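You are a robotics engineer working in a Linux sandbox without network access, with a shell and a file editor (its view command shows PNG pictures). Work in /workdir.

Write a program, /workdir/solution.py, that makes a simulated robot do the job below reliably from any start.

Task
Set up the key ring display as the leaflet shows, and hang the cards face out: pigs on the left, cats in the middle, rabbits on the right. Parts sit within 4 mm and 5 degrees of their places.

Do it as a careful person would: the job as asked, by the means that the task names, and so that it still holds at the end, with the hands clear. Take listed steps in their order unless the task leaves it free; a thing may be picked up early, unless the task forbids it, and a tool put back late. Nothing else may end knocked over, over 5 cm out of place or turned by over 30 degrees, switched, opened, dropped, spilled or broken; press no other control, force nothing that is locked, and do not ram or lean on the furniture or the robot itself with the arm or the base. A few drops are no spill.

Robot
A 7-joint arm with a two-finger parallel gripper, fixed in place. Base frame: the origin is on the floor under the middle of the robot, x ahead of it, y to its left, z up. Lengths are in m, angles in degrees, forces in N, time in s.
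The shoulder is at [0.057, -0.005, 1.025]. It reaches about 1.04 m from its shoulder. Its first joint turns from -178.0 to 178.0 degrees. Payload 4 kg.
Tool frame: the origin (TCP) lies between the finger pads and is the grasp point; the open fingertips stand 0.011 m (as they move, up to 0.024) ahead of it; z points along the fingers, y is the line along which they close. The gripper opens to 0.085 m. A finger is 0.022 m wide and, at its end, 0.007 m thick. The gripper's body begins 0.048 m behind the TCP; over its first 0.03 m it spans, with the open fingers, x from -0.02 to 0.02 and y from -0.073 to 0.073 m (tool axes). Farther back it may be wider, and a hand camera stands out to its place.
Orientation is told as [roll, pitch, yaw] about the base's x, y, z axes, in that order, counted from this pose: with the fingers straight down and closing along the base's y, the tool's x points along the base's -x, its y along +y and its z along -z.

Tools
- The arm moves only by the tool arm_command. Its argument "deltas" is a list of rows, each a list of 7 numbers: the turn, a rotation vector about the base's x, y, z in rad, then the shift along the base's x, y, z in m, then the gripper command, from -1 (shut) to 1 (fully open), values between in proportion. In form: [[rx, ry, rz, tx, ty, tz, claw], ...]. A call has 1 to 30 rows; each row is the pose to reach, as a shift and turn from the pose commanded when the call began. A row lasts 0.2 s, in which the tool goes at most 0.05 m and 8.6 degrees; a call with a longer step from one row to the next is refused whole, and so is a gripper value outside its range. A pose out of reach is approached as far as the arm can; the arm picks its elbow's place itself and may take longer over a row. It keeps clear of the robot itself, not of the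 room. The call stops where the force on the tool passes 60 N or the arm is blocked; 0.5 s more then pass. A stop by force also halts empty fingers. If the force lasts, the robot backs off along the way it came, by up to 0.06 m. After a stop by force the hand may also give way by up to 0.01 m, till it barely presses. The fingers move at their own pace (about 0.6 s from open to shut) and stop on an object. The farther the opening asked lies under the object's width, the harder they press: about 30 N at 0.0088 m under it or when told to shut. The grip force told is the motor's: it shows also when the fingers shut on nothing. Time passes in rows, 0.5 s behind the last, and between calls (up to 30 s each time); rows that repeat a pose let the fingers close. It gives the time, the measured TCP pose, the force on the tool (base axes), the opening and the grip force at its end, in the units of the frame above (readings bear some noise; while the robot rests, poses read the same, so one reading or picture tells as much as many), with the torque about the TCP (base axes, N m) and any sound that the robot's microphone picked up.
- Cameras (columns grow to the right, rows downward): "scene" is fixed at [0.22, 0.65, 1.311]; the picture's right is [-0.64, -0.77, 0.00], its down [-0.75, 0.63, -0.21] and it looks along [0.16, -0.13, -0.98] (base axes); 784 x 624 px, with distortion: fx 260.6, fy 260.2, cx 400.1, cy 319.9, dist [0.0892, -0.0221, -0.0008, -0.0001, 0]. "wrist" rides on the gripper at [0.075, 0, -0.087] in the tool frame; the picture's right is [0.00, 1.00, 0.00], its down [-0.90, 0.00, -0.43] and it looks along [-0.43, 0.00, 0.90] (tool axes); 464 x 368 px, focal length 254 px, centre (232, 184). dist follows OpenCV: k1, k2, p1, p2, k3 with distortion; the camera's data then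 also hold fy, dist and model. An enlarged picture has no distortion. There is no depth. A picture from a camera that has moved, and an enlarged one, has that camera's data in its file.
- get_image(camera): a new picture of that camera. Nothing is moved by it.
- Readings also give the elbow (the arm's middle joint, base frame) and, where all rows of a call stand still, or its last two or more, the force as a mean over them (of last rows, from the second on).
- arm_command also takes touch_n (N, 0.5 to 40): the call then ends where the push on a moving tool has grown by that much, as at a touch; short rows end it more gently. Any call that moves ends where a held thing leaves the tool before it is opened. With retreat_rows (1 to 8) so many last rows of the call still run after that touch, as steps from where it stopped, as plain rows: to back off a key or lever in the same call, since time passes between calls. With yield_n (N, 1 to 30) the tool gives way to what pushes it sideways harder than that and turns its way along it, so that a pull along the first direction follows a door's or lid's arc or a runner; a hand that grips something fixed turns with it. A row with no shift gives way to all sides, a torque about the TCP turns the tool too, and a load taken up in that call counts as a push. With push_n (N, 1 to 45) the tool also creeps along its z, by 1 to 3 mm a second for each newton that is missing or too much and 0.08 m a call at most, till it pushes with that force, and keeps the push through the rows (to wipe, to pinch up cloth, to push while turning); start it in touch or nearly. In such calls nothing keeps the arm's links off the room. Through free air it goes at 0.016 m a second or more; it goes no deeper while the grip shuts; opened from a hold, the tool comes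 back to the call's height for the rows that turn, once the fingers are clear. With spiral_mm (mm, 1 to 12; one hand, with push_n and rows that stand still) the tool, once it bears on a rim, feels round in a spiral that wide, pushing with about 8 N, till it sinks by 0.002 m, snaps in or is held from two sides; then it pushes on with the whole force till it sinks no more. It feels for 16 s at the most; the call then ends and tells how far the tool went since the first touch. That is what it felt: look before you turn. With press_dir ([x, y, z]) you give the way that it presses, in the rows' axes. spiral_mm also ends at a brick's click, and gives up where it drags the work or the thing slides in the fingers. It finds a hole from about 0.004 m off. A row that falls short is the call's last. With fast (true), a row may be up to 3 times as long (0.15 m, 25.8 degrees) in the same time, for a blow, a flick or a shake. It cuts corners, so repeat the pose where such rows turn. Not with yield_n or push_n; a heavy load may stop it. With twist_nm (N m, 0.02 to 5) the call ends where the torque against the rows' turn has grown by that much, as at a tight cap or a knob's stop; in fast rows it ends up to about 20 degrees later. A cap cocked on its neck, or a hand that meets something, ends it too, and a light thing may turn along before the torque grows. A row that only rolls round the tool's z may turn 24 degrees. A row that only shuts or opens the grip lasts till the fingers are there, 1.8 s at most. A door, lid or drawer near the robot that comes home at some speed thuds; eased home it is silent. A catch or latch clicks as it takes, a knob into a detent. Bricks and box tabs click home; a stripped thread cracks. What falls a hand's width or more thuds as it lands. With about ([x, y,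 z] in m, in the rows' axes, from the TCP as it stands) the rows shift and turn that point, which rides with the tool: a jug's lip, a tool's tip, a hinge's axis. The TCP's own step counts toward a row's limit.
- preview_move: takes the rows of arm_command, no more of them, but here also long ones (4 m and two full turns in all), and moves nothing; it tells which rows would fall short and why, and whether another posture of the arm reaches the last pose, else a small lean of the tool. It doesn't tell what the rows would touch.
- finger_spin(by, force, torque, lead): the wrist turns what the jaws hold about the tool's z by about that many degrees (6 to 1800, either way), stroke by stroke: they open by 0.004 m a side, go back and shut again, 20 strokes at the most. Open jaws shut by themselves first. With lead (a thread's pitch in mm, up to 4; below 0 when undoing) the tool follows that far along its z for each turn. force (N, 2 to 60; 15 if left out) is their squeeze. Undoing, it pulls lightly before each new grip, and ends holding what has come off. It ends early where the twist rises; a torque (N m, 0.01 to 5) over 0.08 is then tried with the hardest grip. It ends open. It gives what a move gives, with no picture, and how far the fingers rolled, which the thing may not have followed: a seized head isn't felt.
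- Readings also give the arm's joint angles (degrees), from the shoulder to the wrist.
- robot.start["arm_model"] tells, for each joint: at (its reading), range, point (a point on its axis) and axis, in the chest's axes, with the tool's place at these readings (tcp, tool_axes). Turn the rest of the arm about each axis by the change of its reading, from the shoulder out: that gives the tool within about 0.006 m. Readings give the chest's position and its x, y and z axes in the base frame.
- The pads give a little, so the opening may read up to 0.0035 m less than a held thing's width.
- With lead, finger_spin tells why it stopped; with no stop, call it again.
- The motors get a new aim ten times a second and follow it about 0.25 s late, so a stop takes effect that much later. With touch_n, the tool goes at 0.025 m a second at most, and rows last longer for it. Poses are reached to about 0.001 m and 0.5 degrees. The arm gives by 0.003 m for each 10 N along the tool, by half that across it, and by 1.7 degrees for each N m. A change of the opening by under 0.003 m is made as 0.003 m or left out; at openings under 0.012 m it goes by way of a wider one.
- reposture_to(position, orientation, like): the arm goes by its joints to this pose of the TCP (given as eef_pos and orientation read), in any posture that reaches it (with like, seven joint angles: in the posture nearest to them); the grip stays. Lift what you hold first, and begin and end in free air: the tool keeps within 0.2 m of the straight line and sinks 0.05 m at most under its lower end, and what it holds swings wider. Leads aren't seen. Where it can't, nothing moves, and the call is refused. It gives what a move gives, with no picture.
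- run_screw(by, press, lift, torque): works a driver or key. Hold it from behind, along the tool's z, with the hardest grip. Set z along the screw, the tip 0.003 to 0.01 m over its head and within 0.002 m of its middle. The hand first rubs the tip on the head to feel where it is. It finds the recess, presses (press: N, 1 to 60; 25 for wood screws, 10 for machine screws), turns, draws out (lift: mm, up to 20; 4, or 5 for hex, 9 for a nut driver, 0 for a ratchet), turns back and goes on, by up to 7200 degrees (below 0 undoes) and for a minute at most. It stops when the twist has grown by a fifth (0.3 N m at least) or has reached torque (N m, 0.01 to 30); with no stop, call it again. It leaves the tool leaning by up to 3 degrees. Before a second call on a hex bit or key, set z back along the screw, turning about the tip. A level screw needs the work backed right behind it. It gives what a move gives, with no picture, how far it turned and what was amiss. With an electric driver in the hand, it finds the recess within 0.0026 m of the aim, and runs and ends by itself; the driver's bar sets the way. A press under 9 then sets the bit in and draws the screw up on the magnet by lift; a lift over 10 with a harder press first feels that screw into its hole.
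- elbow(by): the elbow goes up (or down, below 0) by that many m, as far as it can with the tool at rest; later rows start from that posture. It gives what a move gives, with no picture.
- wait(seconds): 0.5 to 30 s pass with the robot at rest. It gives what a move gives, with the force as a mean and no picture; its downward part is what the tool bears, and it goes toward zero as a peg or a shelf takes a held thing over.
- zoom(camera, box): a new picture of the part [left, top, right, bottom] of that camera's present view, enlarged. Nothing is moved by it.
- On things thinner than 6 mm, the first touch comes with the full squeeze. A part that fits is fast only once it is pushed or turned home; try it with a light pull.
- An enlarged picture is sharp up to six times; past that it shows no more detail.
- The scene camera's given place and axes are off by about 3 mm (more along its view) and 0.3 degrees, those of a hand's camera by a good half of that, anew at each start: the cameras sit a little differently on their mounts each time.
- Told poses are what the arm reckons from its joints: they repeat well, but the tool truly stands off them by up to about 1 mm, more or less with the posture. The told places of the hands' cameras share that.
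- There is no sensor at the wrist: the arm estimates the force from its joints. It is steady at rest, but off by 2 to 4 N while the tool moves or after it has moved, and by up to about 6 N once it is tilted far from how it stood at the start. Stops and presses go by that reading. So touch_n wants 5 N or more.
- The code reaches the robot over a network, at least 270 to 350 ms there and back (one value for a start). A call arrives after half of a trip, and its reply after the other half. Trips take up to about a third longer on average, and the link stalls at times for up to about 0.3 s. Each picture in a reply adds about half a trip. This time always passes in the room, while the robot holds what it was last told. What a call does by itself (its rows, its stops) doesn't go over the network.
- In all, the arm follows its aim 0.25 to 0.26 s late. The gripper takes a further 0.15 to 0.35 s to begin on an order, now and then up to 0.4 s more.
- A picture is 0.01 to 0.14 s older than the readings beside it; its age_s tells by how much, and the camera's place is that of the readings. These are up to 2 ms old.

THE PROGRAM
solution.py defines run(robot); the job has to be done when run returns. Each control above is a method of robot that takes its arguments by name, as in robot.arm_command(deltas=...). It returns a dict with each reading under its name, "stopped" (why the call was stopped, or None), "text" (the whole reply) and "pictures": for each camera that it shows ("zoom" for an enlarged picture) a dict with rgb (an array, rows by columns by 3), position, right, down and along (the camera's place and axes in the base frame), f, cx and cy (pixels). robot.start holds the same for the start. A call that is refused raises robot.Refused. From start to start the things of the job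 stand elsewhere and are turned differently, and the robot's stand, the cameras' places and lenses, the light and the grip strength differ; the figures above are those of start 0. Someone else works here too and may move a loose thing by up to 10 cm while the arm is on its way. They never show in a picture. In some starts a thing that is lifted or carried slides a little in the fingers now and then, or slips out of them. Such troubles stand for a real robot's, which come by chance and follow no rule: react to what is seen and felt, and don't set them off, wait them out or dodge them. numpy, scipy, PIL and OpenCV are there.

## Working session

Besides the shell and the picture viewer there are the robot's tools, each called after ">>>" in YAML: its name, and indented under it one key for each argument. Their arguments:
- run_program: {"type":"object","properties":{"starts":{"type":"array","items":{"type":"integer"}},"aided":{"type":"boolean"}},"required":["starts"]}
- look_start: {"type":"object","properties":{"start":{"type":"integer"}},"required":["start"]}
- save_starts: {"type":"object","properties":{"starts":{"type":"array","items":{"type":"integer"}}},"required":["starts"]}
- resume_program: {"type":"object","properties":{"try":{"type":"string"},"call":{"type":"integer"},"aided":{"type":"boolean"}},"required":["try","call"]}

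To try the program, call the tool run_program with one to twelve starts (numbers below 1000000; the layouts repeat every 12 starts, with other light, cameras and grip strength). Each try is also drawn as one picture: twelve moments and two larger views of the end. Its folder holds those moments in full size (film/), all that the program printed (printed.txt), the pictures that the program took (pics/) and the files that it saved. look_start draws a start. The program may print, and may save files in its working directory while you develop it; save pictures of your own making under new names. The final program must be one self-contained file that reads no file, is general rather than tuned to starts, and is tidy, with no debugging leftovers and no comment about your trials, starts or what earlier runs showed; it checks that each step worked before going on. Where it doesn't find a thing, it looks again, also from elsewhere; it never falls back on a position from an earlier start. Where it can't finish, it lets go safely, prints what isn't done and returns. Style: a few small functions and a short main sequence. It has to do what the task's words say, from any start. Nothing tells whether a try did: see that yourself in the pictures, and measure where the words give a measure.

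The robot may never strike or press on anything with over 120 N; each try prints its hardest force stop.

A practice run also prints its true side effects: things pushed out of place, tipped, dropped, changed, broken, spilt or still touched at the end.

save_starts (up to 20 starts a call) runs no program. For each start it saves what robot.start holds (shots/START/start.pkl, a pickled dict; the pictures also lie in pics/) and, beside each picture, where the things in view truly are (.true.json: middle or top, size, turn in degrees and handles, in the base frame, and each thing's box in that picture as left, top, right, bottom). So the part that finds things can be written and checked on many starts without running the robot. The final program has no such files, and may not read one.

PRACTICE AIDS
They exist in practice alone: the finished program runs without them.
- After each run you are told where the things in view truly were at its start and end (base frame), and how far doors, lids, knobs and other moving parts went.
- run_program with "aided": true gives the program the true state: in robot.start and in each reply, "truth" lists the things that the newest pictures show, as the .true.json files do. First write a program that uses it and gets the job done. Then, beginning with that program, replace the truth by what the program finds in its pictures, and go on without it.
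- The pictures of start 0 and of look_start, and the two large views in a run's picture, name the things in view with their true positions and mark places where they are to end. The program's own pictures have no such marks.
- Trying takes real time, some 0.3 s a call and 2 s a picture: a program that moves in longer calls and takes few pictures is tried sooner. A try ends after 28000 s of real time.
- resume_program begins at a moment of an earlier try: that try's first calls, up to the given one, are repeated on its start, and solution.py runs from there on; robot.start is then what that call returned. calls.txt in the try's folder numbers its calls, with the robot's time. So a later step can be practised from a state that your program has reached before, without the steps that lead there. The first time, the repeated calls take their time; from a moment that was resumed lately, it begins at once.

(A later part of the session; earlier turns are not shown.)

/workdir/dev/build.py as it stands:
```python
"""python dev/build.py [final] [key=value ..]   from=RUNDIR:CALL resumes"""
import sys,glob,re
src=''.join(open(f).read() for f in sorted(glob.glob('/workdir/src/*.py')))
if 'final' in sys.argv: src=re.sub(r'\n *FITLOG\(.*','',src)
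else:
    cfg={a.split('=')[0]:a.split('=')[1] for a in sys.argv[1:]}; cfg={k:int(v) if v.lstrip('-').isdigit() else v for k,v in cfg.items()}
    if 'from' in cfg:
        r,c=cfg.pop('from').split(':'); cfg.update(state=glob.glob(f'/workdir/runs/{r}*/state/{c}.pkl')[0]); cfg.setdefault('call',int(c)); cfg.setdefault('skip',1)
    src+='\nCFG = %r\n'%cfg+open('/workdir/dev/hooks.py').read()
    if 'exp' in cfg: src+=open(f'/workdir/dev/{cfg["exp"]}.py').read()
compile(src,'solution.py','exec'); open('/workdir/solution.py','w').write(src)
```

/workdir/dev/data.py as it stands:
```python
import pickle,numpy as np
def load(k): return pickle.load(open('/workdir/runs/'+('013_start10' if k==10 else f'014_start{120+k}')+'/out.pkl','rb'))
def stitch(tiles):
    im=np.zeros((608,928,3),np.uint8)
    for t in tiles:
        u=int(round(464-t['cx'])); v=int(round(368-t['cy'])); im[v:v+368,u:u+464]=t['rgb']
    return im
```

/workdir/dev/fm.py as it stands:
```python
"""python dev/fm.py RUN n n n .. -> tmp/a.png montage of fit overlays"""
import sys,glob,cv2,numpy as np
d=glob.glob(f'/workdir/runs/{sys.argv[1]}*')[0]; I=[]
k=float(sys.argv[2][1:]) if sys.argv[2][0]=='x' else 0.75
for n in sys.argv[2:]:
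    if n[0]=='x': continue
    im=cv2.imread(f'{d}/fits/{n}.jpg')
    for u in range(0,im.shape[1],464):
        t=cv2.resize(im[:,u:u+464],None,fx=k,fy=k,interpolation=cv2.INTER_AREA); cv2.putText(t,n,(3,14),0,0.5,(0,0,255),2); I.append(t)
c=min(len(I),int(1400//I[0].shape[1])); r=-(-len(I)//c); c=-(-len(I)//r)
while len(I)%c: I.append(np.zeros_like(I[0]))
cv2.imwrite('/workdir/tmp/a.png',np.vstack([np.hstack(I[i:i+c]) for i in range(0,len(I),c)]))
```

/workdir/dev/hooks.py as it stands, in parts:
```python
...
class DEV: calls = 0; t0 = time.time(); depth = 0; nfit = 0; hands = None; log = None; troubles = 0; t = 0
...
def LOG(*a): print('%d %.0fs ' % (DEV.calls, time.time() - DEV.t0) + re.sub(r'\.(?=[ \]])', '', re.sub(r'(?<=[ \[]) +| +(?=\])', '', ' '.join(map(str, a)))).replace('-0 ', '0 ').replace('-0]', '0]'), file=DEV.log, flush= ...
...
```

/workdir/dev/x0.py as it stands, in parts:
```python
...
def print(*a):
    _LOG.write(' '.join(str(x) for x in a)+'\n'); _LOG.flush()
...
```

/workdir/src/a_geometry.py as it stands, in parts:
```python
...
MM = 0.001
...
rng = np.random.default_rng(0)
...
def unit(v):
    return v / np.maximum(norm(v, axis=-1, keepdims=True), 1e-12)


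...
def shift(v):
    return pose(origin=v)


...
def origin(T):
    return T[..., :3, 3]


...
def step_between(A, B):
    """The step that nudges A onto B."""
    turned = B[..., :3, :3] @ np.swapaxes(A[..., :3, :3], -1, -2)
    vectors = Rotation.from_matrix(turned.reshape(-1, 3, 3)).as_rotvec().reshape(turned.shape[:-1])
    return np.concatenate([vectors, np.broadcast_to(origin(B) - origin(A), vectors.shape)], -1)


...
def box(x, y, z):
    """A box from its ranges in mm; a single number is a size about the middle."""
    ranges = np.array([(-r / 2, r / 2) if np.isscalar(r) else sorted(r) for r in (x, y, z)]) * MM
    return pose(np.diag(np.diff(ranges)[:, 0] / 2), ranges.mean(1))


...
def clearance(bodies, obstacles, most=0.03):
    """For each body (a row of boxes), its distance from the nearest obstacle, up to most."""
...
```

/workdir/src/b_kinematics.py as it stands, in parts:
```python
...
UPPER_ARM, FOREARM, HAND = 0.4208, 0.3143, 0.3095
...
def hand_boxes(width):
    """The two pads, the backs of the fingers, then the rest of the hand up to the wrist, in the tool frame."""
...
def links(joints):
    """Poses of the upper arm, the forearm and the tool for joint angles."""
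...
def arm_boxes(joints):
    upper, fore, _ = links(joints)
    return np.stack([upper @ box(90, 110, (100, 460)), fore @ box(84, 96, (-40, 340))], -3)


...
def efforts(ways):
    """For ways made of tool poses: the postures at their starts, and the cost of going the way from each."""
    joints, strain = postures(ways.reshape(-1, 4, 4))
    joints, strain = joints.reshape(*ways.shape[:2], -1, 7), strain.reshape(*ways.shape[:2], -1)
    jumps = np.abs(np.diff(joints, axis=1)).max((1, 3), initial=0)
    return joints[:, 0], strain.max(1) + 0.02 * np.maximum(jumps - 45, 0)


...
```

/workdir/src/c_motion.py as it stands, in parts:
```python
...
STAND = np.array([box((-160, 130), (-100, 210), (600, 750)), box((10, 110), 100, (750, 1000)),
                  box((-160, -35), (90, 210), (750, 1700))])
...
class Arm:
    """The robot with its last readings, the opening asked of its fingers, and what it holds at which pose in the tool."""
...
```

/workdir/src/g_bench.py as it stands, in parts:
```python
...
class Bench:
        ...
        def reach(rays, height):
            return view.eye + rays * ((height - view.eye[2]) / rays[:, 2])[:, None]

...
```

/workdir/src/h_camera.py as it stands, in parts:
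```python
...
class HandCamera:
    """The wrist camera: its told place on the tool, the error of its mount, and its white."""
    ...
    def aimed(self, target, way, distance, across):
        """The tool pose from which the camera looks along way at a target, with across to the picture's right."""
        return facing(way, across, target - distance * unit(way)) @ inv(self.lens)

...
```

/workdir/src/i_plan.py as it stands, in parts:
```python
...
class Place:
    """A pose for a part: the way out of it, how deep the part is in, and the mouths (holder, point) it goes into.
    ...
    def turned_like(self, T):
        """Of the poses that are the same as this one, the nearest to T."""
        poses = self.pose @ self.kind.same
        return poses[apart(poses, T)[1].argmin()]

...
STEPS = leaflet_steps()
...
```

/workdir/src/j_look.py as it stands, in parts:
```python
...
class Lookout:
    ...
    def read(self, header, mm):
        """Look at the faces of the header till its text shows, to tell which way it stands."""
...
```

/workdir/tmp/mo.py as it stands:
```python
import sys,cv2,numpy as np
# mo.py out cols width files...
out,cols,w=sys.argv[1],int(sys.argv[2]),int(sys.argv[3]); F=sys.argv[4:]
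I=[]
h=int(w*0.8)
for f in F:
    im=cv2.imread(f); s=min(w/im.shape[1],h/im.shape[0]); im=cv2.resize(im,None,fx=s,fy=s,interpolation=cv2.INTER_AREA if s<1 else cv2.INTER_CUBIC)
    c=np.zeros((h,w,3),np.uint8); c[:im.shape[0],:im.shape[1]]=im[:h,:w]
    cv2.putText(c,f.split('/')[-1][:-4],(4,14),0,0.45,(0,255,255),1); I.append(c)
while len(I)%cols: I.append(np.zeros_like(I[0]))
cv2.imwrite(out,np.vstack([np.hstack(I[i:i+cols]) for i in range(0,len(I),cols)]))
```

```bash
cd /workdir && grep -v "fit#" runs/045_start5/log.txt | grep -v "grasp\|pick\|inspect\|REFUSED\|carry\|None\|pressed" | cut -c1-200
```

```text
671 13s PEGS [-9.2 85] 86 [-9.2 86] 85 [-8.5 86] 85 [-7.8 170] 82 [-8.5 170] 83 [-8.5 171] 82
678 21s PEGS [-9.2 85] 86 [-9.2 86] 85 [-8.5 86] 85 [-7.8 170] 82 [-8.5 170] 83 [-8.5 171] 82
686 37s PEGS [-9.2 85] 86 [-9.2 86] 86 [-8.5 86] 85 [-7.8 170] 82 [-8.5 170] 83 [-8.5 171] 82
687 39s PEGS [-9.2 85] 86 [-9.2 86] 86 [-8.5 86] 85 [-7.8 170] 82 [-8.5 170] 83 [-8.5 171] 82
698 57s put rest pink card[-100 -104 12] x[0 1 0] z[1 0 -0.2] 
707 76s insert 0.0 -> True left -0.7 
719 92s arm_command 8 F [-1.5 -1.3 3.4] w53.1 STOP in row 8: the force on the tool chan 
720 93s arm_command 2 F [-0.1 -2.6 7.2] w53.6 
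723 101s put rest pink card[-100 -104 36] x[0 -1 0] z[0.3 0 1] 
733 120s insert 0.0 -> True left 0.0 
748 140s put step17 pink card[-63 75 160] x[1 0 0] z[0 -0.1 1] 
763 159s insert 0.0 -> True left 0.5 
768 164s PEGS [-10.6 85] 88 [-9.9 85] 86 [-9.2 85] 86 [-7.8 170] 85 [-8.5 170] 83 [-8.5 170] 82
782 182s put rest yellow card[-100 -104 36] x[0 -1 0] z[0.3 0 1] 
791 194s insert 0.0 -> True left 0.2 
807 213s put step18 yellow card[-3 76 162] x[1 0 0] z[0 -0.1 1] 
822 232s insert 0.0 -> True left 0.0 
826 236s Traceback (most recent call last):
 File "solution.py", line 2119, in run
 try: _run(Proxy(robot))
 ~~~~^^^^^^^^^^^^^^
 File "solution.py", line 2127, in _run
 ~~~~~~~~~~~~~~~^^^^^^
 File "solution.py", line 2092, in g
 try: r = f(*a, **k)
 ~^^^^^^^^^
 done = self.bring(things, [located(self.bench, step)])
 File "solution.py", line 1854, in bring
 self.put(place, tool)
 ~~~~~~~~^^^^^^^^^^^^^
 File "solution.py", line 2092, in g
 try: r = f(*a, **k)
 ~^^^^^^^^^
 File "solution.py", line 1843, in put
 self.eyes.check_seat(thing, place)
 ~~~~~~~~~~~~~~~~~~~~^^^^^^^^^^^^^^
 File "solution.py", line 1577, in check_seat
 raise Trouble(f"the {thing.kind.shape.name} does not sit right")
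<run_path>.Trouble: the yellow card does not sit right

826 236s END t 1505.0
```

```bash
cd /workdir && sed -n '/^662/,/^687/p' runs/045_start5/log.txt | cut -c1-150 | grep -v "REFUSED\|None"; sed -n '/^822/,/^826/p' runs/045_start5/log.txt | cut -c1-150 | head; head -22 runs/045_start5/moves.txt | cut -c1-170; python dev/fm.py 045 2 4 $(grep "fit#" runs/045_start5/log.txt | tail -1 | sed 's/.*fit#\([0-9]*\).*/\1/')
```

```text
822 232s insert 0.0 -> True left 0.0 
825 235s fit#50 plinth [0.78 0.51] [-0.1 0.1 0] [-0.5 -0.2 -0.1] ERR [-3.9 -0.7 -1.9]
826 236s fit#51 yellow card [0.9 0.92] [-0.8 -0.2 0.7] [-2.7 -2.2 -4.1] ERR [-3.4 5.1 -0.2]
663 arm 4 dt1189.9 [0. 0. 0.] [ 265.3  459.4 1015.3] [ -17.2   32.1 -147. ] q [  8  33 -86 114  71  46 -91] F [-1.7 -0.2 -0.1] w0.0 
664 rep 0 dt4.6  [-38.  581.4 953.7] [ -52.1   14.3 -137.7] q [ 49  39 -53 117   5  -9 -37] F [ 0.8 -1.   2.1] w0.0 
665 rep 0 dt4.5  [156.7 549.6 862.2] [   0.2   57.9 -135. ] q [ 90  46 -20 120 -68 -64  23] F [-2.7  1.9  0.4] w0.0 
667 arm 1 dt2.5 [12.8 16.7 -6.6] [169.5 567.  855.1] [   0.2   57.9 -135.1] q [ 88  48 -19 117 -66 -62  24] F [-3.6  0.3  1. ] w0.0 
669 arm 6 dt2.6 [ 4.7  4.3 -1.2] [173.5 571.  854.5] [  -0.3   58.3 -135.1] q [ 88  48 -18 117 -65 -62  24] F [-2.9 -1.5  1.3] w0.0 
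670 arm 6 dt2.0 [-20.8 -20.7   6.2] [152.2 550.7 861.1] [  -0.4   58.3 -135. ] q [ 90  46 -20 120 -68 -64  22] F [-0.8  0.9  0.1] w0.0 
672 rep 0 dt2.0  [197.5 506.6 860.2] [  -0.4   58.3 -135.1] q [ 84  45 -20 130 -59 -66  15] F [-2.1  0.2  2.1] w0.0 
674 arm 1 dt2.4 [15.7 15.5 -4.7] [213.4 522.1 854.9] [   0.3   57.9 -134.6] q [ 82  46 -19 127 -57 -63  17] F [-1.6  0.2  2.1] w0.0 
676 arm 6 dt2.7 [ 4.3  5.1 -0.4] [217.5 527.1 855. ] [   0.3   57.8 -135.1] q [ 81  46 -18 126 -58 -63  18] F [-1.2 -2.1  0.9] w0.0 
677 arm 7 dt2.3 [-20.7 -20.7   6.2] [196.6 507.1 861.6] [   0.2   57.9 -135.1] q [ 84  44 -20 129 -61 -65  16] F [-0.5  1.5  2.6] w0.0 
679 rep 0 dt4.4  [ 65.  572.9 857.6] [ 36.3  28.1 -30.7] q [ 81  36 -10 123  -4 -23  58] F [-0.2  0.8  2.6] w0.0 
680 rep 0 dt3.9  [245.1 466.6 873. ] [ -0.1 -28.1  45.2] q [ 76  27  -1 118  53  19 100] F [-1.5  0.6 -0.4] w0.0 
682 arm 1 dt2.7 [18.2 13.8 -4.6] [262.4 479.8 868. ] [ -0.1 -28.   45.1] q [ 73  29  -3 114  52  19 103] F [-1.4 -1.4  0.3] w0.0 
684 arm 7 dt3.0 [ 6.8  4.5 -1.3] [269.6 484.3 867.5] [ -0.1 -28.1  45.6] q [ 72  30  -4 114  52  19 104] F [-1.8 -0.6  0.5] w0.0 
685 arm 7 dt2.3 [-20.8 -20.7   6.2] [248.7 463.6 873.3] [  0.  -28.1  45.6] q [ 75  26  -2 118  54  18 100] F [-0.3  0.9  0. ] w0.0 
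688 arm 4 dt5.5 [0. 0. 0.] [248.8 463.7 873.8] [  0.3 -27.9  45.7] q [ 74  26  -2 118  53  18 101] F [-0.4 -0.1  0.5] w53.6 
689 rep 0 dt2.8  [447.5 283.3 955.3] [-17.9 -38.1  17.3] q [ 55  22  -7 115  63  48  84] F [-1.4  1.3 -1.9] w53.6 
690 rep 0 dt7.2  [603.3 224.6 812.1] [ -0.8   0.5 162.9] q [ 23  50   1  74  -2  55 -38] F [-2.5 -0.7  1.8] w53.6 
692 arm 1 dt1.7 [  2.6   2.4 -20.7] [606.  227.3 792.1] [  0.2   0.8 162.5] q [ 24  52   2  73  -1  54 -40] F [-1.2 -2.   1.3] w53.6 
694 arm 1 dt1.7 [-0.1 -0.1 -1. ] [605.8 227.  790.8] [  0.3   0.2 162.9] q [ 24  52   2  73  -1  55 -39] F [-1.  -1.2  0.3] w53.6 
695 arm 7 dt2.2 [  0.2   0.  -27.7] [606.1 226.8 763.6] [  0.3   0.2 162.9] q [ 24  55   2  73  -1  52 -39] F [-0.2 -0.1  1.4] w53.6 
696 arm 4 dt1.8 [0. 0. 0.] [606.  227.3 763.6] [  0.3   0.3 163. ] q [ 24  55   2  73  -1  52 -39] F [-0.4  0.   1.3] w46.1 
```

View /workdir/tmp/a.png

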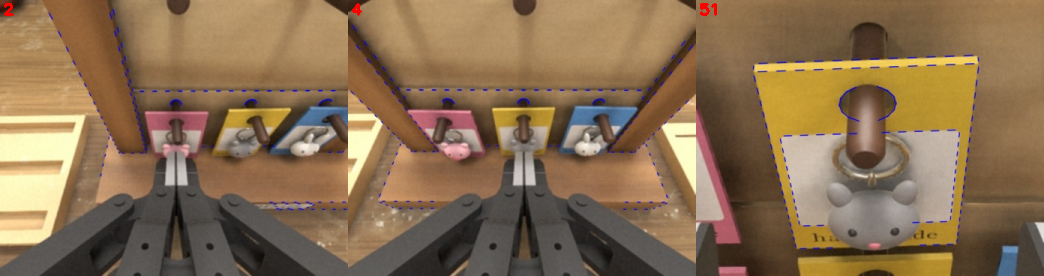

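```bash
cd /workdir && head -22 runs/045_start5/log.txt | cut -c1-150 | grep -v "REFUSED\|None"; cat src/h_camera.py; python - <<'EOF'
import pickle,numpy as np
exec(open('dev/lib.py').read())
st=pickle.load(open('runs/044_start5/state/662.pkl','rb'))
P=st['things'][st['placed'][0]][1]
for s,t in st['placed'].items(): 
    L=inv(P)@st['things'][t][1]; print(s,st['things'][t][0],(origin(L)/MM).round(1),(np.degrees(step_between(Place(STEPS[s].kind,STEPS[s].pose).turned_like(L),L)[:3])).round(1))
EOF
```

```text
666 7s fit#1 plinth [0.86 0.55] [-0.8 0.5 0.3] [-3.4 -0.5 -1.8] ERR [-3.4 -1.7 -1.7]
668 9s fit#2 plinth [0.84 0.55] [-0.8 0.4 0] [-0.6 -0.8 -0.1] ERR [-3.5 -1.3 -1.9]
669 10s pressed
671 13s PEGS [-9.2 85] 86 [-9.2 86] 85 [-8.5 86] 85 [-7.8 170] 82 [-8.5 170] 83 [-8.5 171] 82
673 15s fit#3 plinth [0.83 0.54] [-0.2 0.2 0.1] [-0.6 -1 0.1] ERR [-3.6 -1.1 -2]
675 17s fit#4 plinth [0.77 0.5] [-0.6 0.2 -0.1] [-0.2 -0.5 0.4] ERR [-3.4 -1.1 -1.6]
675 17s fit#5 plinth [0.78 0.5] [-0.7 -0.3 -0.2] [1.7 -1.1 -1.2] ERR [-3.7 -1.2 -1.9]
676 18s pressed
678 21s PEGS [-9.2 85] 86 [-9.2 86] 85 [-8.5 86] 85 [-7.8 170] 82 [-8.5 170] 83 [-8.5 171] 82
681 28s fit#6 plinth [0.77 0.31] [0.4 -0.2 0.3] [2.6 -1.4 0.1] ERR [-1 0.5 -1.4]
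681 28s fit#7 plinth [0.78 0.33] [1 -0.2 -0.1] [3.8 0.6 0.4] ERR [-1 0.5 -1.4]
681 28s fit#8 plinth [0.78 0.33] [-0.1 -0.9 0.8] [5.8 -7.6 4.4] ERR [-1 0.6 -1.4]
683 30s fit#9 plinth [0.77 0.44] [0.9 0 0.5] [0.5 0.5 0.4] ERR [-0.8 0.5 -1.2]
683 30s fit#10 plinth [0.77 0.44] [1.5 -0.3 1.8] [2.5 -4.5 2.3] ERR [-0.7 0.5 -1.2]
683 30s fit#11 plinth [0.76 0.44] [1.3 0.4 1.8] [7.2 -6.3 -1.6] ERR [-0.8 0.7 -1.5]
684 32s pressed
686 37s PEGS [-9.2 85] 86 [-9.2 86] 86 [-8.5 86] 85 [-7.8 170] 82 [-8.5 170] 83 [-8.5 171] 82
687 39s PEGS [-9.2 85] 86 [-9.2 86] 86 [-8.5 86] 85 [-7.8 170] 82 [-8.5 170] 83 [-8.5 171] 82
687 39s carry_out step17 pink card
# ---------------------------------------------------------------- the cameras

def camera_of(picture):
    return facing(picture["along"], picture["right"], picture["position"])


def white_of(images):
    """The tones of white, from pictures that mostly show the wooden bench."""
    samples = np.concatenate([tones(rgb)[::4, ::4].reshape(-1, 3) for rgb in images])
    return np.median(samples, 0) + WHITE_FROM_BENCH


def view_of(picture, white, mount=EYE, hand=NO_BOXES):
    centre = np.array([picture["cx"], picture["cy"]]) - 0.5
    return View(picture["rgb"], camera_of(picture) @ mount, picture["f"], centre, white, hand)


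def board_frame(picture):
    """The frame of the kit's board, from its three pale holders in a picture of the scene camera."""
    lens = np.array([[picture["f"], 0, picture["cx"]], [0, picture.get("fy", picture["f"]), picture["cy"]], [0, 0, 1]])
    rgb = cv2.undistort(picture["rgb"], lens, np.array(picture.get("dist", np.zeros(5))))
    middle = rgb[len(rgb) // 4:-len(rgb) // 4, rgb.shape[1] // 3:-rgb.shape[1] // 3]
    view = view_of(dict(picture, rgb=rgb), white_of([middle]))
    holders = Kind(joined(*[(kind.shape, T) for kind, T in PACKING.items()]), "bright wood", 1, [EYE],
                   least=(0.25, 0.25, 0.05))
    rays = patches(view, holders.colour, 15, lambda rays: rays[:, 2] < 0, 20000)
    tops = view.eye + rays * ((BENCH_HEIGHT + 0.02 - view.eye[2]) / rays[:, 2:]) - 0.02 * Z
    poses = shift(tops) @ turn(Z, rng.uniform(0, 360, len(rays))) @ inv(rng.choice(list(PACKING.values()), len(rays)))
    away = origin(poses) - SHOULDER
    poses = poses[((unit(away) * poses[:, :3, 1]).sum(1) > 0.7) & (norm(away, axis=1) < 0.9)][:3000]
    if len(poses):
        poses = best_few(poses, match(holders.shape, poses, [view], 0.015), 8)
        found = fit(holders, poses, [view], leeway(0.1, 4, 20, 6))
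        if found is not None:
            return level(found)
    raise Trouble("the kit is not to be seen")


def pads():
    """The grey strips on the sides of the open fingers, in the tool frame."""
    shape, tip = Shape("pads", 1.5), fingertip(OPEN) / MM - 3.3
    for s in (-1, 1):
        for y in (44 * s, 49.1 * s):
            shape.line([(11, y, tip - 32), (11, y, tip - 2)], X)
        shape.line([(11, 42.5 * s, tip), (11, 48.6 * s, tip)], X, weight=3)
        shape.face(np.array([11, 46.5 * s, tip - 16]) * MM, Y * 2 * MM, Z * 15 * MM, "grey")
    return Kind(shape, "grey", 1, [])


class HandCamera:
    """The wrist camera: its told place on the tool, the error of its mount, and its white."""

    def __init__(self, arm):
        picture = arm.robot.start["pictures"]["wrist"]
        self.arm, self.lens, self.mount, self.white = arm, inv(arm.tool) @ camera_of(picture), EYE, None
        self.f, self.centre = picture["f"], np.array([picture["cx"], picture["cy"]])
        self.size = np.array(picture["rgb"].shape[1::-1])

    def pixels(self, tool, points):
        local = apply(inv(tool @ self.lens @ self.mount), points)
        return local[:, :2] / np.maximum(local[:, 2:], 0.01) * self.f + self.centre

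    def zoom(self, corner, size):
        frame = [int(value) for value in (*corner, *(corner + size))]
        return self.arm.robot.zoom(camera="wrist", box=frame)["pictures"]["zoom"]

    def view(self, picture, hand):
        """The view of a picture, with these boxes in the tool frame in the way."""
        return view_of(picture, self.white, self.mount, camera_of(picture) @ inv(self.lens) @ hand)

    def close_up(self, points, screens):
        """An enlarged view of these points."""
        pixels = np.clip(self.pixels(self.arm.tool, points), 0, self.size)
        share = np.clip(((np.ptp(pixels, axis=0) + 24) / self.size).max(), 1 / 6, 1)
        size = np.round(self.size * share)
        corner = np.clip((pixels.min(0) + pixels.max(0) - size) // 2, 0, self.size - size)
        view = self.view(self.zoom(corner, size), hand_screens(self.arm.width))
        view.screen(screens)
        return view

    def wide_picture(self):
        """The picture at twice its sharpness, put together from four enlarged ones."""
        (width, height), half = self.size, self.size // 2
        corners = [np.array([u, v]) for u in (0, half[0]) for v in (0, height // 3)]
        tiles = [self.zoom(corner, half) for corner in corners]
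        total = np.zeros((height + height // 3 * 2, 2 * width, 4), np.float32)
        ramp = np.minimum(np.arange(height) + 1, height - np.arange(height))[:, None, None]
        for (u, v), tile in zip(corners, tiles):
            total[2 * v:2 * v + height, 2 * u:2 * u + width] += np.dstack([tile["rgb"], np.ones((height, width))]) * ramp
        return dict(tiles[0], rgb=total[..., :3] / total[..., 3:])

    def calibrate(self, white):
        """Note the white, and find the error of the mount from where the open fingers show."""
        tool, strips, size = self.arm.tool, pads(), self.size // 4
        middles = self.pixels(tool, apply(tool, np.array([[0.011, y, -0.008] for y in (-0.046, 0.046)])))
        views = [view_of(self.zoom(middle - size / 2, size), white) for middle in middles.round()]
        found = fit(strips, [tool] * 4, views, leeway(0.01, 0.01, 3, 3))
        if found is None:
            raise Trouble("the fingers don't show in the hand's camera")
        self.white, self.mount = white, shift(-origin(inv(tool) @ found) @ self.lens[:3, :3])

    def aimed(self, target, way, distance, across):
        """The tool pose from which the camera looks along way at a target, with across to the picture's right."""
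        return facing(way, across, target - distance * unit(way)) @ inv(self.lens)

    def sight(self, tool, points, areas, screens):
        """How well the camera would see a surface, given by points and normals times areas, from this tool pose."""
        eye, pixels = origin(tool @ self.lens), self.pixels(tool, points)
        seen = (np.abs(pixels - self.size / 2) < self.size / 2 - 8).all(1) & ~hidden(eye, points, screens)
        facing_eye = np.maximum((unit(eye - points) * areas).sum(1), 0) / norm(areas, axis=1).sum()
        return seen @ (facing_eye * np.minimum(0.2 / norm(eye - points, axis=1), 1) ** 0.5)


0 plinth [-0.  0.  0.] [0. 0. 0.]
1 post [-110.    12.5  102. ] [0. 0. 0.]
2 post [110.   12.5 102. ] [ 0.  0. -0.]
3 panel [-0.  12.5 57. ] [0. 0. 0.]
4 panel [ -0.   12.5 141. ] [0. 0. 0.]
5 header [ -0.   12.5 209. ] [0. 0. 0.]
6 finial [-114.5   12.5  225.8] [0. 0. 0.]
7 finial [114.5  12.5 225.8] [0. 0. 0.]
8 peg [-62.   -7.7  87.7] [0. 0. 0.]
9 peg [-0.  -7.7 87.7] [0. 0. 0.]
10 peg [62.  -7.7 87.7] [0. 0. 0.]
11 pink card [-62.   -9.   62.5] [ 0. -0.  0.]
12 yellow card [-0.  -9.  62.5] [ 0. -0.  0.]
13 blue card [62.  -9.  62.5] [ 0. -0.  0.]
14 peg [-62.   -7.7 171.7] [0. 0. 0.]
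15 peg [ -0.   -7.7 171.7] [0. 0. 0.]
16 peg [ 61.9  -8.5 171.7] [ 1.7 -0.   0.3]
```

```bash
cd /workdir && cat > dev/xfine.py <<'EOF'

_note = Arm.note
def note(self, reply):
    r = _note(self, reply)
    if DEV.hands:
        T = self.robot.r.get_image(camera='scene')['truth']
        f = lambda w, lo, hi: [t for t in T if w in t['name'] and lo < t['centre'][2] < hi and abs(t['centre'][0] + t['centre'][1] - 0.81) < 0.05]
        y = lambda L: round(np.mean([(t['centre'][0] + t['centre'][1]) / 2 ** .5 for t in L]) * 1000, 2) if L else 0
        LOG('FINE', (origin(self.tool) / MM).round(), 'w%.0f' % (self.width / MM), 'low', y(f('wooden', .82, .9)), [t['tilt'] for t in f('wooden', .82, .9)], 'cards', y(f('card', .8, .85)), 'up', y(f('wooden', .9, 1)), 'panels', y(f('panel', .8, .85)), y(f('panel', .85, 1)))
    return r
Arm.note = note
EOF
python dev/build.py from=045:687 call=687 exp=xfine troubles=0 last=17 limit=2400; sed -n '/^68[678]/p' runs/045_start5/calls.txt
```

```text
686 1232.1 s get_image
687 1232.6 s get_image
688 1237.3 s arm_command
```

>>> resume_program:
  try: "045_start5"
  call: 687
  aided: true

```text
start 5: the program ran to its end; ended at 1352 s after 83 calls; force stops 1, the hardest at 79 N; side effects: show pig1 is still touched; picture: runs/046_start5/film.png
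truly, at the start (base frame, m): display plinth middle [0.286, 0.607, 0.764], turned -52.0 degrees; grooved post middle [-0.094, 0.618, 0.764], turned 43.0 degrees; grooved post middle [-0.048, 0.665, 0.764], turned 43.0 degrees; peg panel middle [0.081, 0.804, 0.797], turned -44.0 degrees; dark wooden peg middle [0.308, 0.316, 0.78], turned -44.0 degrees; pig key ring card middle [0.528, 0.421, 0.756], turned 28.0 degrees; dark wooden peg middle [0.348, 0.278, 0.78], turned -44.0 degrees; cat key ring card middle [0.549, 0.351, 0.761], turned -44.0 degrees; dark wooden peg middle [0.387, 0.24, 0.78], turned -44.0 degrees; rabbit key ring card middle [0.427, 0.428, 0.792], turned -44.0 degrees; peg panel middle [0.043, 0.765, 0.797], turned -44.0 degrees; dark wooden peg middle [0.27, 0.277, 0.78], turned -44.0 degrees; pig key ring card middle [0.596, 0.229, 0.744], turned 73.0 degrees; dark wooden peg middle [0.31, 0.239, 0.78], turned -44.0 degrees; cat key ring card middle [0.378, 0.378, 0.792], turned -44.0 degrees; dark wooden peg middle [0.35, 0.201, 0.78], turned -44.0 degrees
truly, at the end (base frame, m): display plinth middle [0.263, 0.567, 0.764], turned -45.0 degrees; grooved post middle [0.349, 0.499, 0.866], turned 135.0 degrees; grooved post middle [0.194, 0.654, 0.866], turned -45.0 degrees; peg panel middle [0.271, 0.577, 0.905], turned -45.0 degrees; dark wooden peg middle [0.3, 0.518, 0.935], turned -35.0 degrees; pig key ring card middle [0.206, 0.599, 0.82], turned -46.0 degrees; dark wooden peg middle [0.299, 0.518, 0.849], turned -43.0 degrees; cat key ring card middle [0.55, 0.353, 0.761], turned -44.0 degrees; dark wooden peg middle [0.213, 0.606, 0.934], turned -49.0 degrees; rabbit key ring card middle [0.296, 0.515, 0.82], turned -47.0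 degrees; peg panel middle [0.271, 0.577, 0.821], turned -45.0 degrees; dark wooden peg middle [0.256, 0.562, 0.934], turned -42.0 degrees; pig key ring card middle [0.338, 0.509, 1.178], turned -25.0 degrees; dark wooden peg middle [0.256, 0.561, 0.849], turned -44.0 degrees; cat key ring card middle [0.252, 0.557, 0.82], turned -44.0 degrees; dark wooden peg middle [0.212, 0.604, 0.849], turned -43.0 degrees
Trouble: the arm met something on its way
halt troubles
calls 731 real 130 troubles 1
```

```bash
cd /workdir && grep -v "fit#" runs/046_start5/log.txt | grep -v "REFUSED" | cut -c1-130 | awk '{k=$0; sub(/.* low/,"",k); if ($3=="FINE" && k==p) next; if ($3=="FINE") p=k; print}'
```

```text
687 0s carry_out step17 pink card
687 3s pick pink card[475 76 6] x[-0.5 0.9 0] z[0.9 0.4 -0.2] grip46@[0 -5 10] z[0 -1 0.3] x[0 0.3 1] 
688 7s FINE [249 464 874] w54 low 577.94 [85, 86, 86] cards 571.58 up 578.65 panels 599.63 599.63
697 28s grasp -> True w46.1 g16
699 33s put rest pink card[-100 -104 12] x[0 1 0] z[1 0 -0.2] 
707 55s insert 0.0 -> True left -0.3 
709 60s inspect pink card[-100 -104 12] x[0 1 0] z[1 0 -0.2] 
711 66s pick pink card[-99 -104 11] x[0 1 0] z[1 0 -0.3] grip46@[0 0 10] z[0 -0.7 -0.7] x[0 0.7 -0.7] 
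723 94s arm_command 8 F [-0.3 -2.9 4.4] w53.1 STOP in row 8: the force on the tool chan 
724 97s arm_command 2 F [2.4 -3 7.1] w53.6 
725 105s FINE [80 479 768] w46 low 577.94 [85, 86, 87] cards 571.58 up 578.65 panels 599.63 599.63
725 105s grasp -> True w46.1 g15
726 108s FINE [80 479 791] w46 low 577.47 [86, 86, 87] cards 571.58 up 578.65 panels 599.63 599.63
727 111s put rest pink card[-100 -104 36] x[0 -1 0] z[0.3 0 1] 
731 128s reposture_to 0 F [24.8 2.9 12.9] w45.2 STOP e on the tool passed its limit at 79 
731 130s TROUBLE Trouble('the arm met something on its way') ['carry_out', 'bring', 'put', 'travel', 'reach', '<genexpr>', 'repost
731 130s END t 1350.4
```

```bash
cd /workdir && tail -8 runs/046_start5/moves.txt | cut -c1-200; tail -8 runs/046_start5/log.txt | cut -c1-160; ls runs/046_start5/film | tail -4; python tmp/mo.py tmp/a.png 2 700 $(ls runs/046_start5/film/* | tail -2)
```

```text
723 arm 8 dt3.2 [-17.7  16.1 -14.9] [ 81.1 477.6 767.2] [  0.1  59.5 -43.8] q [ 61  60  10 121  81 -68  -2] F [-0.3 -2.9  4.4] w53.1 stopped in row 8: the force on the tool changed by as much as was a
724 arm 2 dt1.8 [-1.8  2.  -1.8] [ 81.3 478.6 767.3] [ -0.2  59.2 -43.9] q [ 62  60  10 120  81 -68  -2] F [ 2.4 -3.   7.1] w53.6 
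725 arm 4 dt2.9 [0. 0. 0.] [ 80.5 478.6 767.8] [ -0.4  59.4 -44.1] q [ 62  60  10 120  81 -68  -2] F [ 2.6 -3.3  8.6] w46.1 
726 arm 4 dt2.2 [ 0.  0. 26.] [ 79.5 479.3 791.1] [ -0.9  59.1 -44.5] q [ 62  56  10 121  83 -67  -6] F [-0.6 -0.5  0.3] w46.1 
728 rep 0 dt5.7  [ 116.7  554.8 1096.6] [67.8 78.  10.5] q [ 62  30  12 120  73 -81 -20] F [-0.7 -0.2  0.5] w46.1 
729 rep 0 dt4.0  [ 164.6  605.4 1122.3] [ 48.7  66.6 -35.3] q [ 72  16   5 121  44 -39 -13] F [-2.3 -0.4  1.4] w46.1 
730 rep 0 dt3.8  [ 126.4  520.7 1091.7] [ 13.6  53.  -81.2] q [ 85   2   2 122  20   3 -11] F [ 2.6 -0.9  1.4] w46.1 
731 rep 0 dt2.4  [ 248.7  511.8 1149.1] [ 18.   57.3 -91.3] q [ 76  -1   4 116  35   6 -26] F [24.8  2.9 12.9] w45.2 the force on the tool passed its limit at 79 N (the readings are from after the sto
728 116s FINE [117 555 1097] w46 low 577.47 [86, 86, 87] cards 571.58 up 578.65 panels 599.63 599.63
728 117s REFUSED reposture_to it found no way there; nothing moved
729 121s FINE [165 605 1122] w46 low 577.47 [86, 86, 87] cards 571.58 up 578.65 panels 599.63 599.63
730 126s FINE [126 521 1092] w46 low 577.47 [86, 86, 87] cards 571.58 up 578.65 panels 599.63 599.63
731 128s reposture_to 0 F [24.8 2.9 12.9] w45.2 STOP e on the tool passed its limit at 79 
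731 130s FINE [249 512 1149] w45 low 577.47 [86, 86, 87] cards 571.58 up 578.65 panels 599.63 599.63
731 130s TROUBLE Trouble('the arm met something on its way') ['carry_out', 'bring', 'put', 'travel', 'reach', '<genexpr>', 'reposture', 'reposture']
731 130s END t 1350.4
08_1323s.png
09_1330s.png
10_1345s.png
11_1352s.png
```

View /workdir/tmp/a.png

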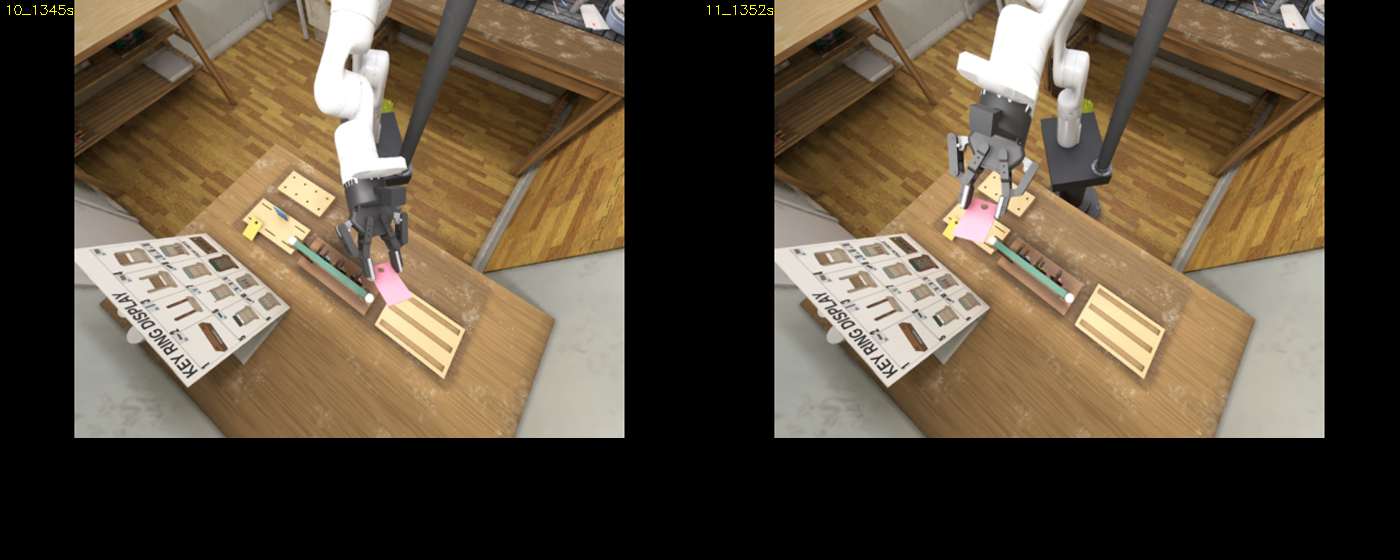

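```bash
cd /workdir && cat > dev/xup.py <<'EOF'

def _run(robot):
    arm = Arm(robot); cam = HandCamera(arm); out = []
    print(robot.start['pictures']['scene']['position'])
    ob = np.array([box(3000, 3000, (600, 900))])
    for eye, target in (((0.62, 0.15, 1.1), (0.05, 0.45, 1.4)), ((0.55, -0.25, 1.25), (0.0, 0.4, 1.35)), ((0.5, 0.45, 1.05), (0.0, 0.4, 1.45))):
        eye, target = np.array(eye), np.array(target)
        tools = np.array([cam.aimed(target, unit(target - eye), norm(target - eye), a) for a in rng.normal(size=(60, 3))])
        c = efforts(tools[:, None])[1].min(1)
        for k in np.argsort(c)[:4]:
            if np.isfinite(c[k]) and arm.reach(tools[k], ob):
                p = robot.get_image(camera='wrist')['pictures']['wrist']; out.append(p); break
        print(c.min(), len(out))
    pickle.dump(out, open('up.pkl', 'wb'))
EOF
python dev/build.py exp=xup; python - <<'EOF'
exec(open('dev/lib.py').read())
for q in ([85,2,2,122,20,3,-11],[76,-1,4,116,35,6,-26]):
    q=np.array(q,float); L=links(q); print([np.round(origin(x) if np.shape(x)==(4,4) else x,3) for x in L])
EOF
sed -n '/^def links/,$p' src/b_kinematics.py
```

```text
[array([ 0.07, -0.  ,  1.02]), array([0.06, 0.01, 1.45]), array([0.13, 0.52, 1.08])]
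[array([ 0.07, -0.  ,  1.02]), array([ 0.06, -0.01,  1.45]), array([0.25, 0.51, 1.16])]
def links(joints):
    """Poses of the upper arm, the forearm and the tool for joint angles."""
    q = np.moveaxis(np.asarray(joints, float), -1, 0)
    upper = shift(SHOULDER) @ turn(Z, q[0]) @ turn(Y, q[1]) @ at(y=-11.8)
    fore = upper @ shift(Z * UPPER_ARM) @ turn(Z, -q[2]) @ turn(Y, q[3]) @ at(y=12.8)
    tool = fore @ shift(Z * FOREARM) @ turn(Z, -q[4]) @ turn(Y, q[5]) @ turn(Z, 180 - q[6]) @ shift(Z * HAND)
    return upper, fore, tool


def arm_boxes(joints):
    upper, fore, _ = links(joints)
    return np.stack([upper @ box(90, 110, (100, 460)), fore @ box(84, 96, (-40, 340))], -3)


def postures(tools, swivels=np.arange(-75.0, 76, 15)):
    """For each tool pose: joint angles for several places of the elbow, and how strained each is (inf: no reach)."""
    to_wrist = (origin(tools) - HAND * tools[:, :3, 2] - SHOULDER)[:, None]
    far = norm(to_wrist, axis=-1, keepdims=True)
    line = to_wrist / far
    foot = (UPPER_ARM ** 2 - FOREARM ** 2 + far ** 2) / (2 * far)
    up, swivel = unit(Z - line * line[..., 2:]), np.radians(swivels)[:, None]
    radius = np.sqrt(np.maximum(UPPER_ARM ** 2 - foot ** 2, 0))
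    elbow = unit(foot * line + radius * (np.cos(swivel) * up + np.sin(swivel) * np.cross(line, up)))
    side = np.where((elbow[..., :2] * line[..., :2]).sum(-1) < 0, -1, 1)
    q1, q2 = heading(elbow * side[..., None]), side * np.degrees(np.arccos(elbow[..., 2]))
    upper = (turn(Z, q1) @ turn(Y, q2))[..., :3, :3]
    fore = (unit(to_wrist - UPPER_ARM * elbow)[..., None, :] @ upper)[..., 0, :]
    q3, q4 = -heading(fore), np.degrees(np.arccos(np.clip(fore[..., 2], -1, 1)))
    wrist = np.swapaxes(upper @ (turn(Z, -q3) @ turn(Y, q4))[..., :3, :3], -1, -2) @ tools[:, None, :3, :3]
    q5, q6 = -heading(wrist[..., 2]), np.degrees(np.arccos(np.clip(wrist[..., 2, 2], -1, 1)))
    q = np.stack([q1, q2, q3, q4, q5, q6, heading(wrist[..., 2, :])], -1)
    q = (np.concatenate([q, q * [1, 1, 1, 1, 1, -1, 1] + [0, 0, 0, 0, 180, 0, 180]], 1) + 180) % 360 - 180
    spare = JOINT_LIMITS - np.abs(q)
    strain = np.abs(q) @ [0, 0, 0.006, 0, 0.003, 0, 0.001] + 0.04 * np.maximum(15 - spare, 0).sum(-1)
    strain += np.maximum(far[..., 0] - 0.70, 0) / 0.02
    return q, np.where((spare > 0).all(-1) & (far[..., 0] < 0.731), strain, np.inf)


def efforts(ways):
    """For ways made of tool poses: the postures at their starts, and the cost of going the way from each."""
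    joints, strain = postures(ways.reshape(-1, 4, 4))
    joints, strain = joints.reshape(*ways.shape[:2], -1, 7), strain.reshape(*ways.shape[:2], -1)
    jumps = np.abs(np.diff(joints, axis=1)).max((1, 3), initial=0)
    return joints[:, 0], strain.max(1) + 0.02 * np.maximum(jumps - 45, 0)


def reaching(tool, joints):
    """The joint angles near the given ones that reach this pose exactly."""
    for _ in range(3):
        tools = links(joints + np.eye(8, 7, -1))[2]
        slopes = step_between(tools[0], tools[1:]).T
        joints = joints + np.linalg.lstsq(slopes, step_between(tools[0], tool), rcond=0.01)[0]
    return joints
```

>>> run_program:
  starts: [5]

```text
start 5: the program ran to its end; ended at 13 s after 7 calls; force stops 0; side effects: none; picture: runs/047_start5/film.png
truly, at the start (base frame, m): display plinth middle [0.286, 0.607, 0.764], turned -52.0 degrees; grooved post middle [-0.094, 0.618, 0.764], turned 43.0 degrees; grooved post middle [-0.048, 0.665, 0.764], turned 43.0 degrees; peg panel middle [0.081, 0.804, 0.797], turned -44.0 degrees; dark wooden peg middle [0.308, 0.316, 0.78], turned -44.0 degrees; pig key ring card middle [0.528, 0.421, 0.756], turned 28.0 degrees; dark wooden peg middle [0.348, 0.278, 0.78], turned -44.0 degrees; cat key ring card middle [0.549, 0.351, 0.761], turned -44.0 degrees; dark wooden peg middle [0.387, 0.24, 0.78], turned -44.0 degrees; rabbit key ring card middle [0.427, 0.428, 0.792], turned -44.0 degrees; peg panel middle [0.043, 0.765, 0.797], turned -44.0 degrees; dark wooden peg middle [0.27, 0.277, 0.78], turned -44.0 degrees; pig key ring card middle [0.596, 0.229, 0.744], turned 73.0 degrees; dark wooden peg middle [0.31, 0.239, 0.78], turned -44.0 degrees; cat key ring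 card middle [0.378, 0.378, 0.792], turned -44.0 degrees; dark wooden peg middle [0.35, 0.201, 0.78], turned -44.0 degrees
truly, at the end (base frame, m): display plinth middle [0.286, 0.607, 0.764], turned -52.0 degrees; grooved post middle [-0.094, 0.618, 0.764], turned 43.0 degrees; grooved post middle [-0.048, 0.665, 0.764], turned 43.0 degrees; peg panel middle [0.081, 0.804, 0.797], turned -44.0 degrees; dark wooden peg middle [0.308, 0.316, 0.78], turned -44.0 degrees; pig key ring card middle [0.528, 0.421, 0.756], turned 28.0 degrees; dark wooden peg middle [0.348, 0.278, 0.78], turned -44.0 degrees; cat key ring card middle [0.549, 0.351, 0.761], turned -44.0 degrees; dark wooden peg middle [0.387, 0.24, 0.78], turned -44.0 degrees; rabbit key ring card middle [0.427, 0.428, 0.792], turned -44.0 degrees; peg panel middle [0.043, 0.765, 0.797], turned -44.0 degrees; dark wooden peg middle [0.27, 0.277, 0.78], turned -44.0 degrees; pig key ring card middle [0.596, 0.229, 0.744], turned 73.0 degrees; dark wooden peg middle [0.31, 0.239, 0.78], turned -44.0 degrees; cat key ring card middle [0.378, 0.378, 0.792], turned -44.0 degrees; dark wooden peg middle [0.35, 0.201, 0.78], turned -44.0 degrees
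[0.22 0.65 1.48]
0.5639199044739323 1
inf 1
0.669149144241672 1
calls 5 real 6 troubles 0
```

```bash
cd /workdir && ls runs/047_start5/pics; cat runs/047_start5/moves.txt | cut -c1-150; python tmp/mo.py tmp/a.png 2 700 $(ls runs/047_start5/pics/*wrist.png | tail -1) runs/047_start5/pics/000_scene.png; python - <<'EOF'
import json,glob
for f in sorted(glob.glob('/workdir/shots/*/pics/*scene.json'))[:14]:
    d=json.load(open(f)); print(f.split('/')[3], d['position'])
EOF
```

```text
000_scene.json
000_scene.png
000_wrist.json
000_wrist.png
008_wrist.json
008_wrist.png
1 rep 0 dt4.4  [364.7 332.  998.1] [-43.7  29.7 -87.8] q [  5  49 -38  72 -17  92  69] F [ 0.2 -0.6 -1. ] w85.3 
2 rep 0 dt3.1  [ 420.9  306.8 1055.1] [ -81.4   14.5 -128.3] q [-13  67 -56  68 -26  95  35] F [1.  1.3 0.5] w85.3 
3 rep 0 dt2.2  [ 468.4  256.2 1100.9] [ -97.5    2.4 -138.6] q [-22  75 -65  66 -31  96  17] F [-0.4  0.8  1.8] w85.3 
4 rep 0 dt2.2  [ 517.   169.4 1145.3] [-113.7   -8.3 -141.9] q [-26  72 -48  64 -55 110  12] F [-0.6  1.5  2.6] w85.3 
0 [0.22, 0.65, 1.311]
1 [0.4, 0.65, 1.471]
10 [0.05, 0.65, 1.471]
11 [0.22, 0.65, 1.471]
2 [0.05, 0.5, 1.4753]
3 [0.22, 0.65, 1.471]
4 [0.4, 0.5, 1.471]
5 [0.22, 0.65, 1.4752]
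6 [0.4, 0.65, 1.4752]
7 [0.4, 0.5, 1.3152]
8 [0.4, 0.65, 1.311]
9 [0.4, 0.65, 1.4752]
```

View /workdir/tmp/a.png

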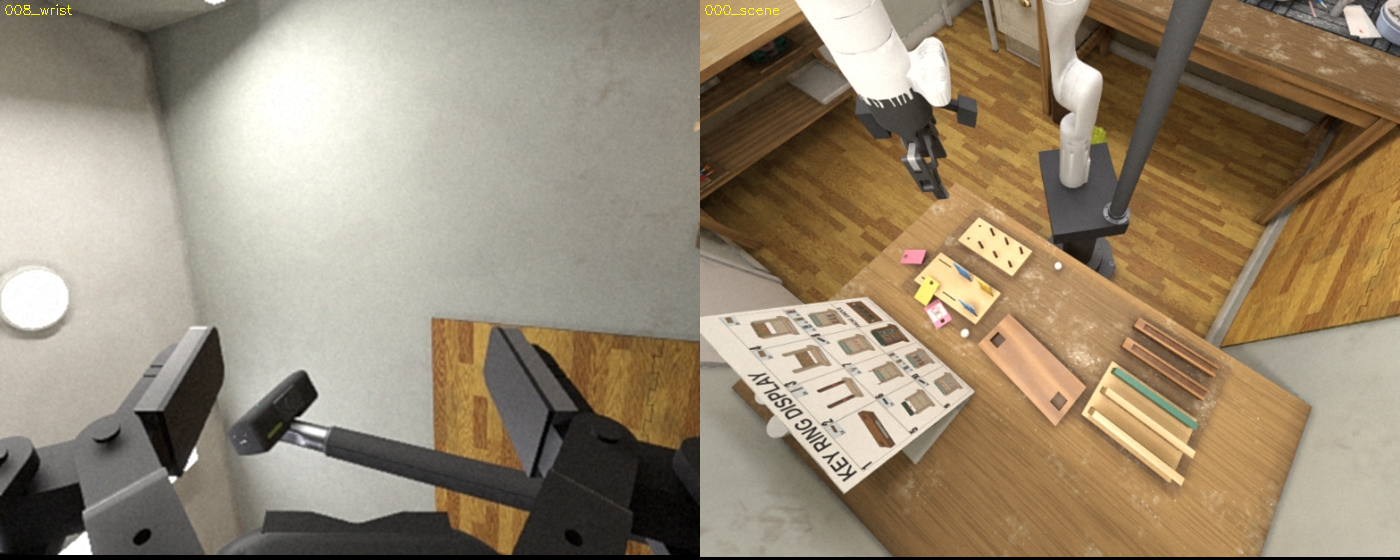

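```bash
cd /workdir && python - <<'EOF'
exec(open('dev/lib.py').read())
import json
w=json.load(open('runs/047_start5/pics/008_wrist.json')); s=json.load(open('runs/047_start5/pics/000_scene.json'))
def ray(d,u,v):
    if 'dist' in d: x,y=cv2.undistortPoints(np.array([[[u,v]]],float),np.array([[d['f'],0,d['cx']],[0,d.get('fy',d['f']),d['cy']],[0,0,1]]),np.array(d['dist']))[0,0]
    else: x,y=(u-d['cx'])/d['f'],(v-d['cy'])/d['f']
    return unit(x*np.array(d['right'])+y*np.array(d['down'])+np.array(d['along']))
kw,ks=464/700,784/700
n=np.cross(ray(s,(1118-700)*ks,210*ks),ray(s,(1192-700)*ks,0)); S=np.array(s['position']); W=np.array(w['position'])
print(W,S)
for name,(u,v) in dict(low=(520,488),top=(328,440),neck=(290,432),head=(275,410),endA=(240,440),endB=(308,378)).items():
    r=ray(w,u*kw,v*kw); t=((S-W)@n)/(r@n); print(name,(W+t*r).round(3),t.round(3))
r=ray(s,(1118-700)*ks,213*ks); print('foot',S+r*(0.745-S[2])/r[2])
for q in ([85,2,2,122,20,3,-11],[76,-1,4,116,35,6,-26]):
    u,f,t=links(np.array(q,float)); print(origin(f).round(3),origin(f@shift(Z*FOREARM)).round(3),origin(t).round(3), clearance(arm_boxes(np.array([q],float)),STAND,0.3), clearance((t@hand_boxes(0.046))[None],STAND,0.3))
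EOF
sed -n '/^72[89]\|^73/p' runs/046_start5/calls.txt | cut -c1-300; ls runs/046_start5; grep -n "JOINT_LIMITS =" src/*
```

```text
[0.62 0.15 1.1 ] [0.22 0.65 1.48]
low [-0.05  0.17  1.1 ] 0.67
top [-0.05  0.17  1.41] 0.735
neck [-0.05  0.17  1.49] 0.772
head [-0.03  0.2   1.52] 0.777
endA [-0.07  0.14  1.6 ] 0.851
endB [0.01 0.26 1.45] 0.719
foot [-0.06  0.17  0.74]
[0.06 0.01 1.45] [0.09 0.27 1.27] [0.13 0.52 1.08] [0.06] [0.08]
[ 0.06 -0.01  1.45] [0.14 0.27 1.31] [0.25 0.51 1.16] [0.07] [0.12]
73 132.7 s zoom
728 1294.7 s get_image
729 1295.2 s zoom
730 1299.3 s arm_command
731 1299.7 s get_image
732 1302.2 s reposture_to
733 1302.5 s get_image
734 1304.5 s reposture_to
735 1304.8 s get_image
736 1311.3 s reposture_to
737 1311.7 s get_image
738 1315.0 s reposture_to
739 1315.3 s get_image
calls.txt
film
film.png
fits
log.txt
moves.txt
pics
printed.txt
solution.py
state
src/b_kinematics.py:5:JOINT_LIMITS = np.array([172, 122, 100, 142, 170, 114, 168.0])
```

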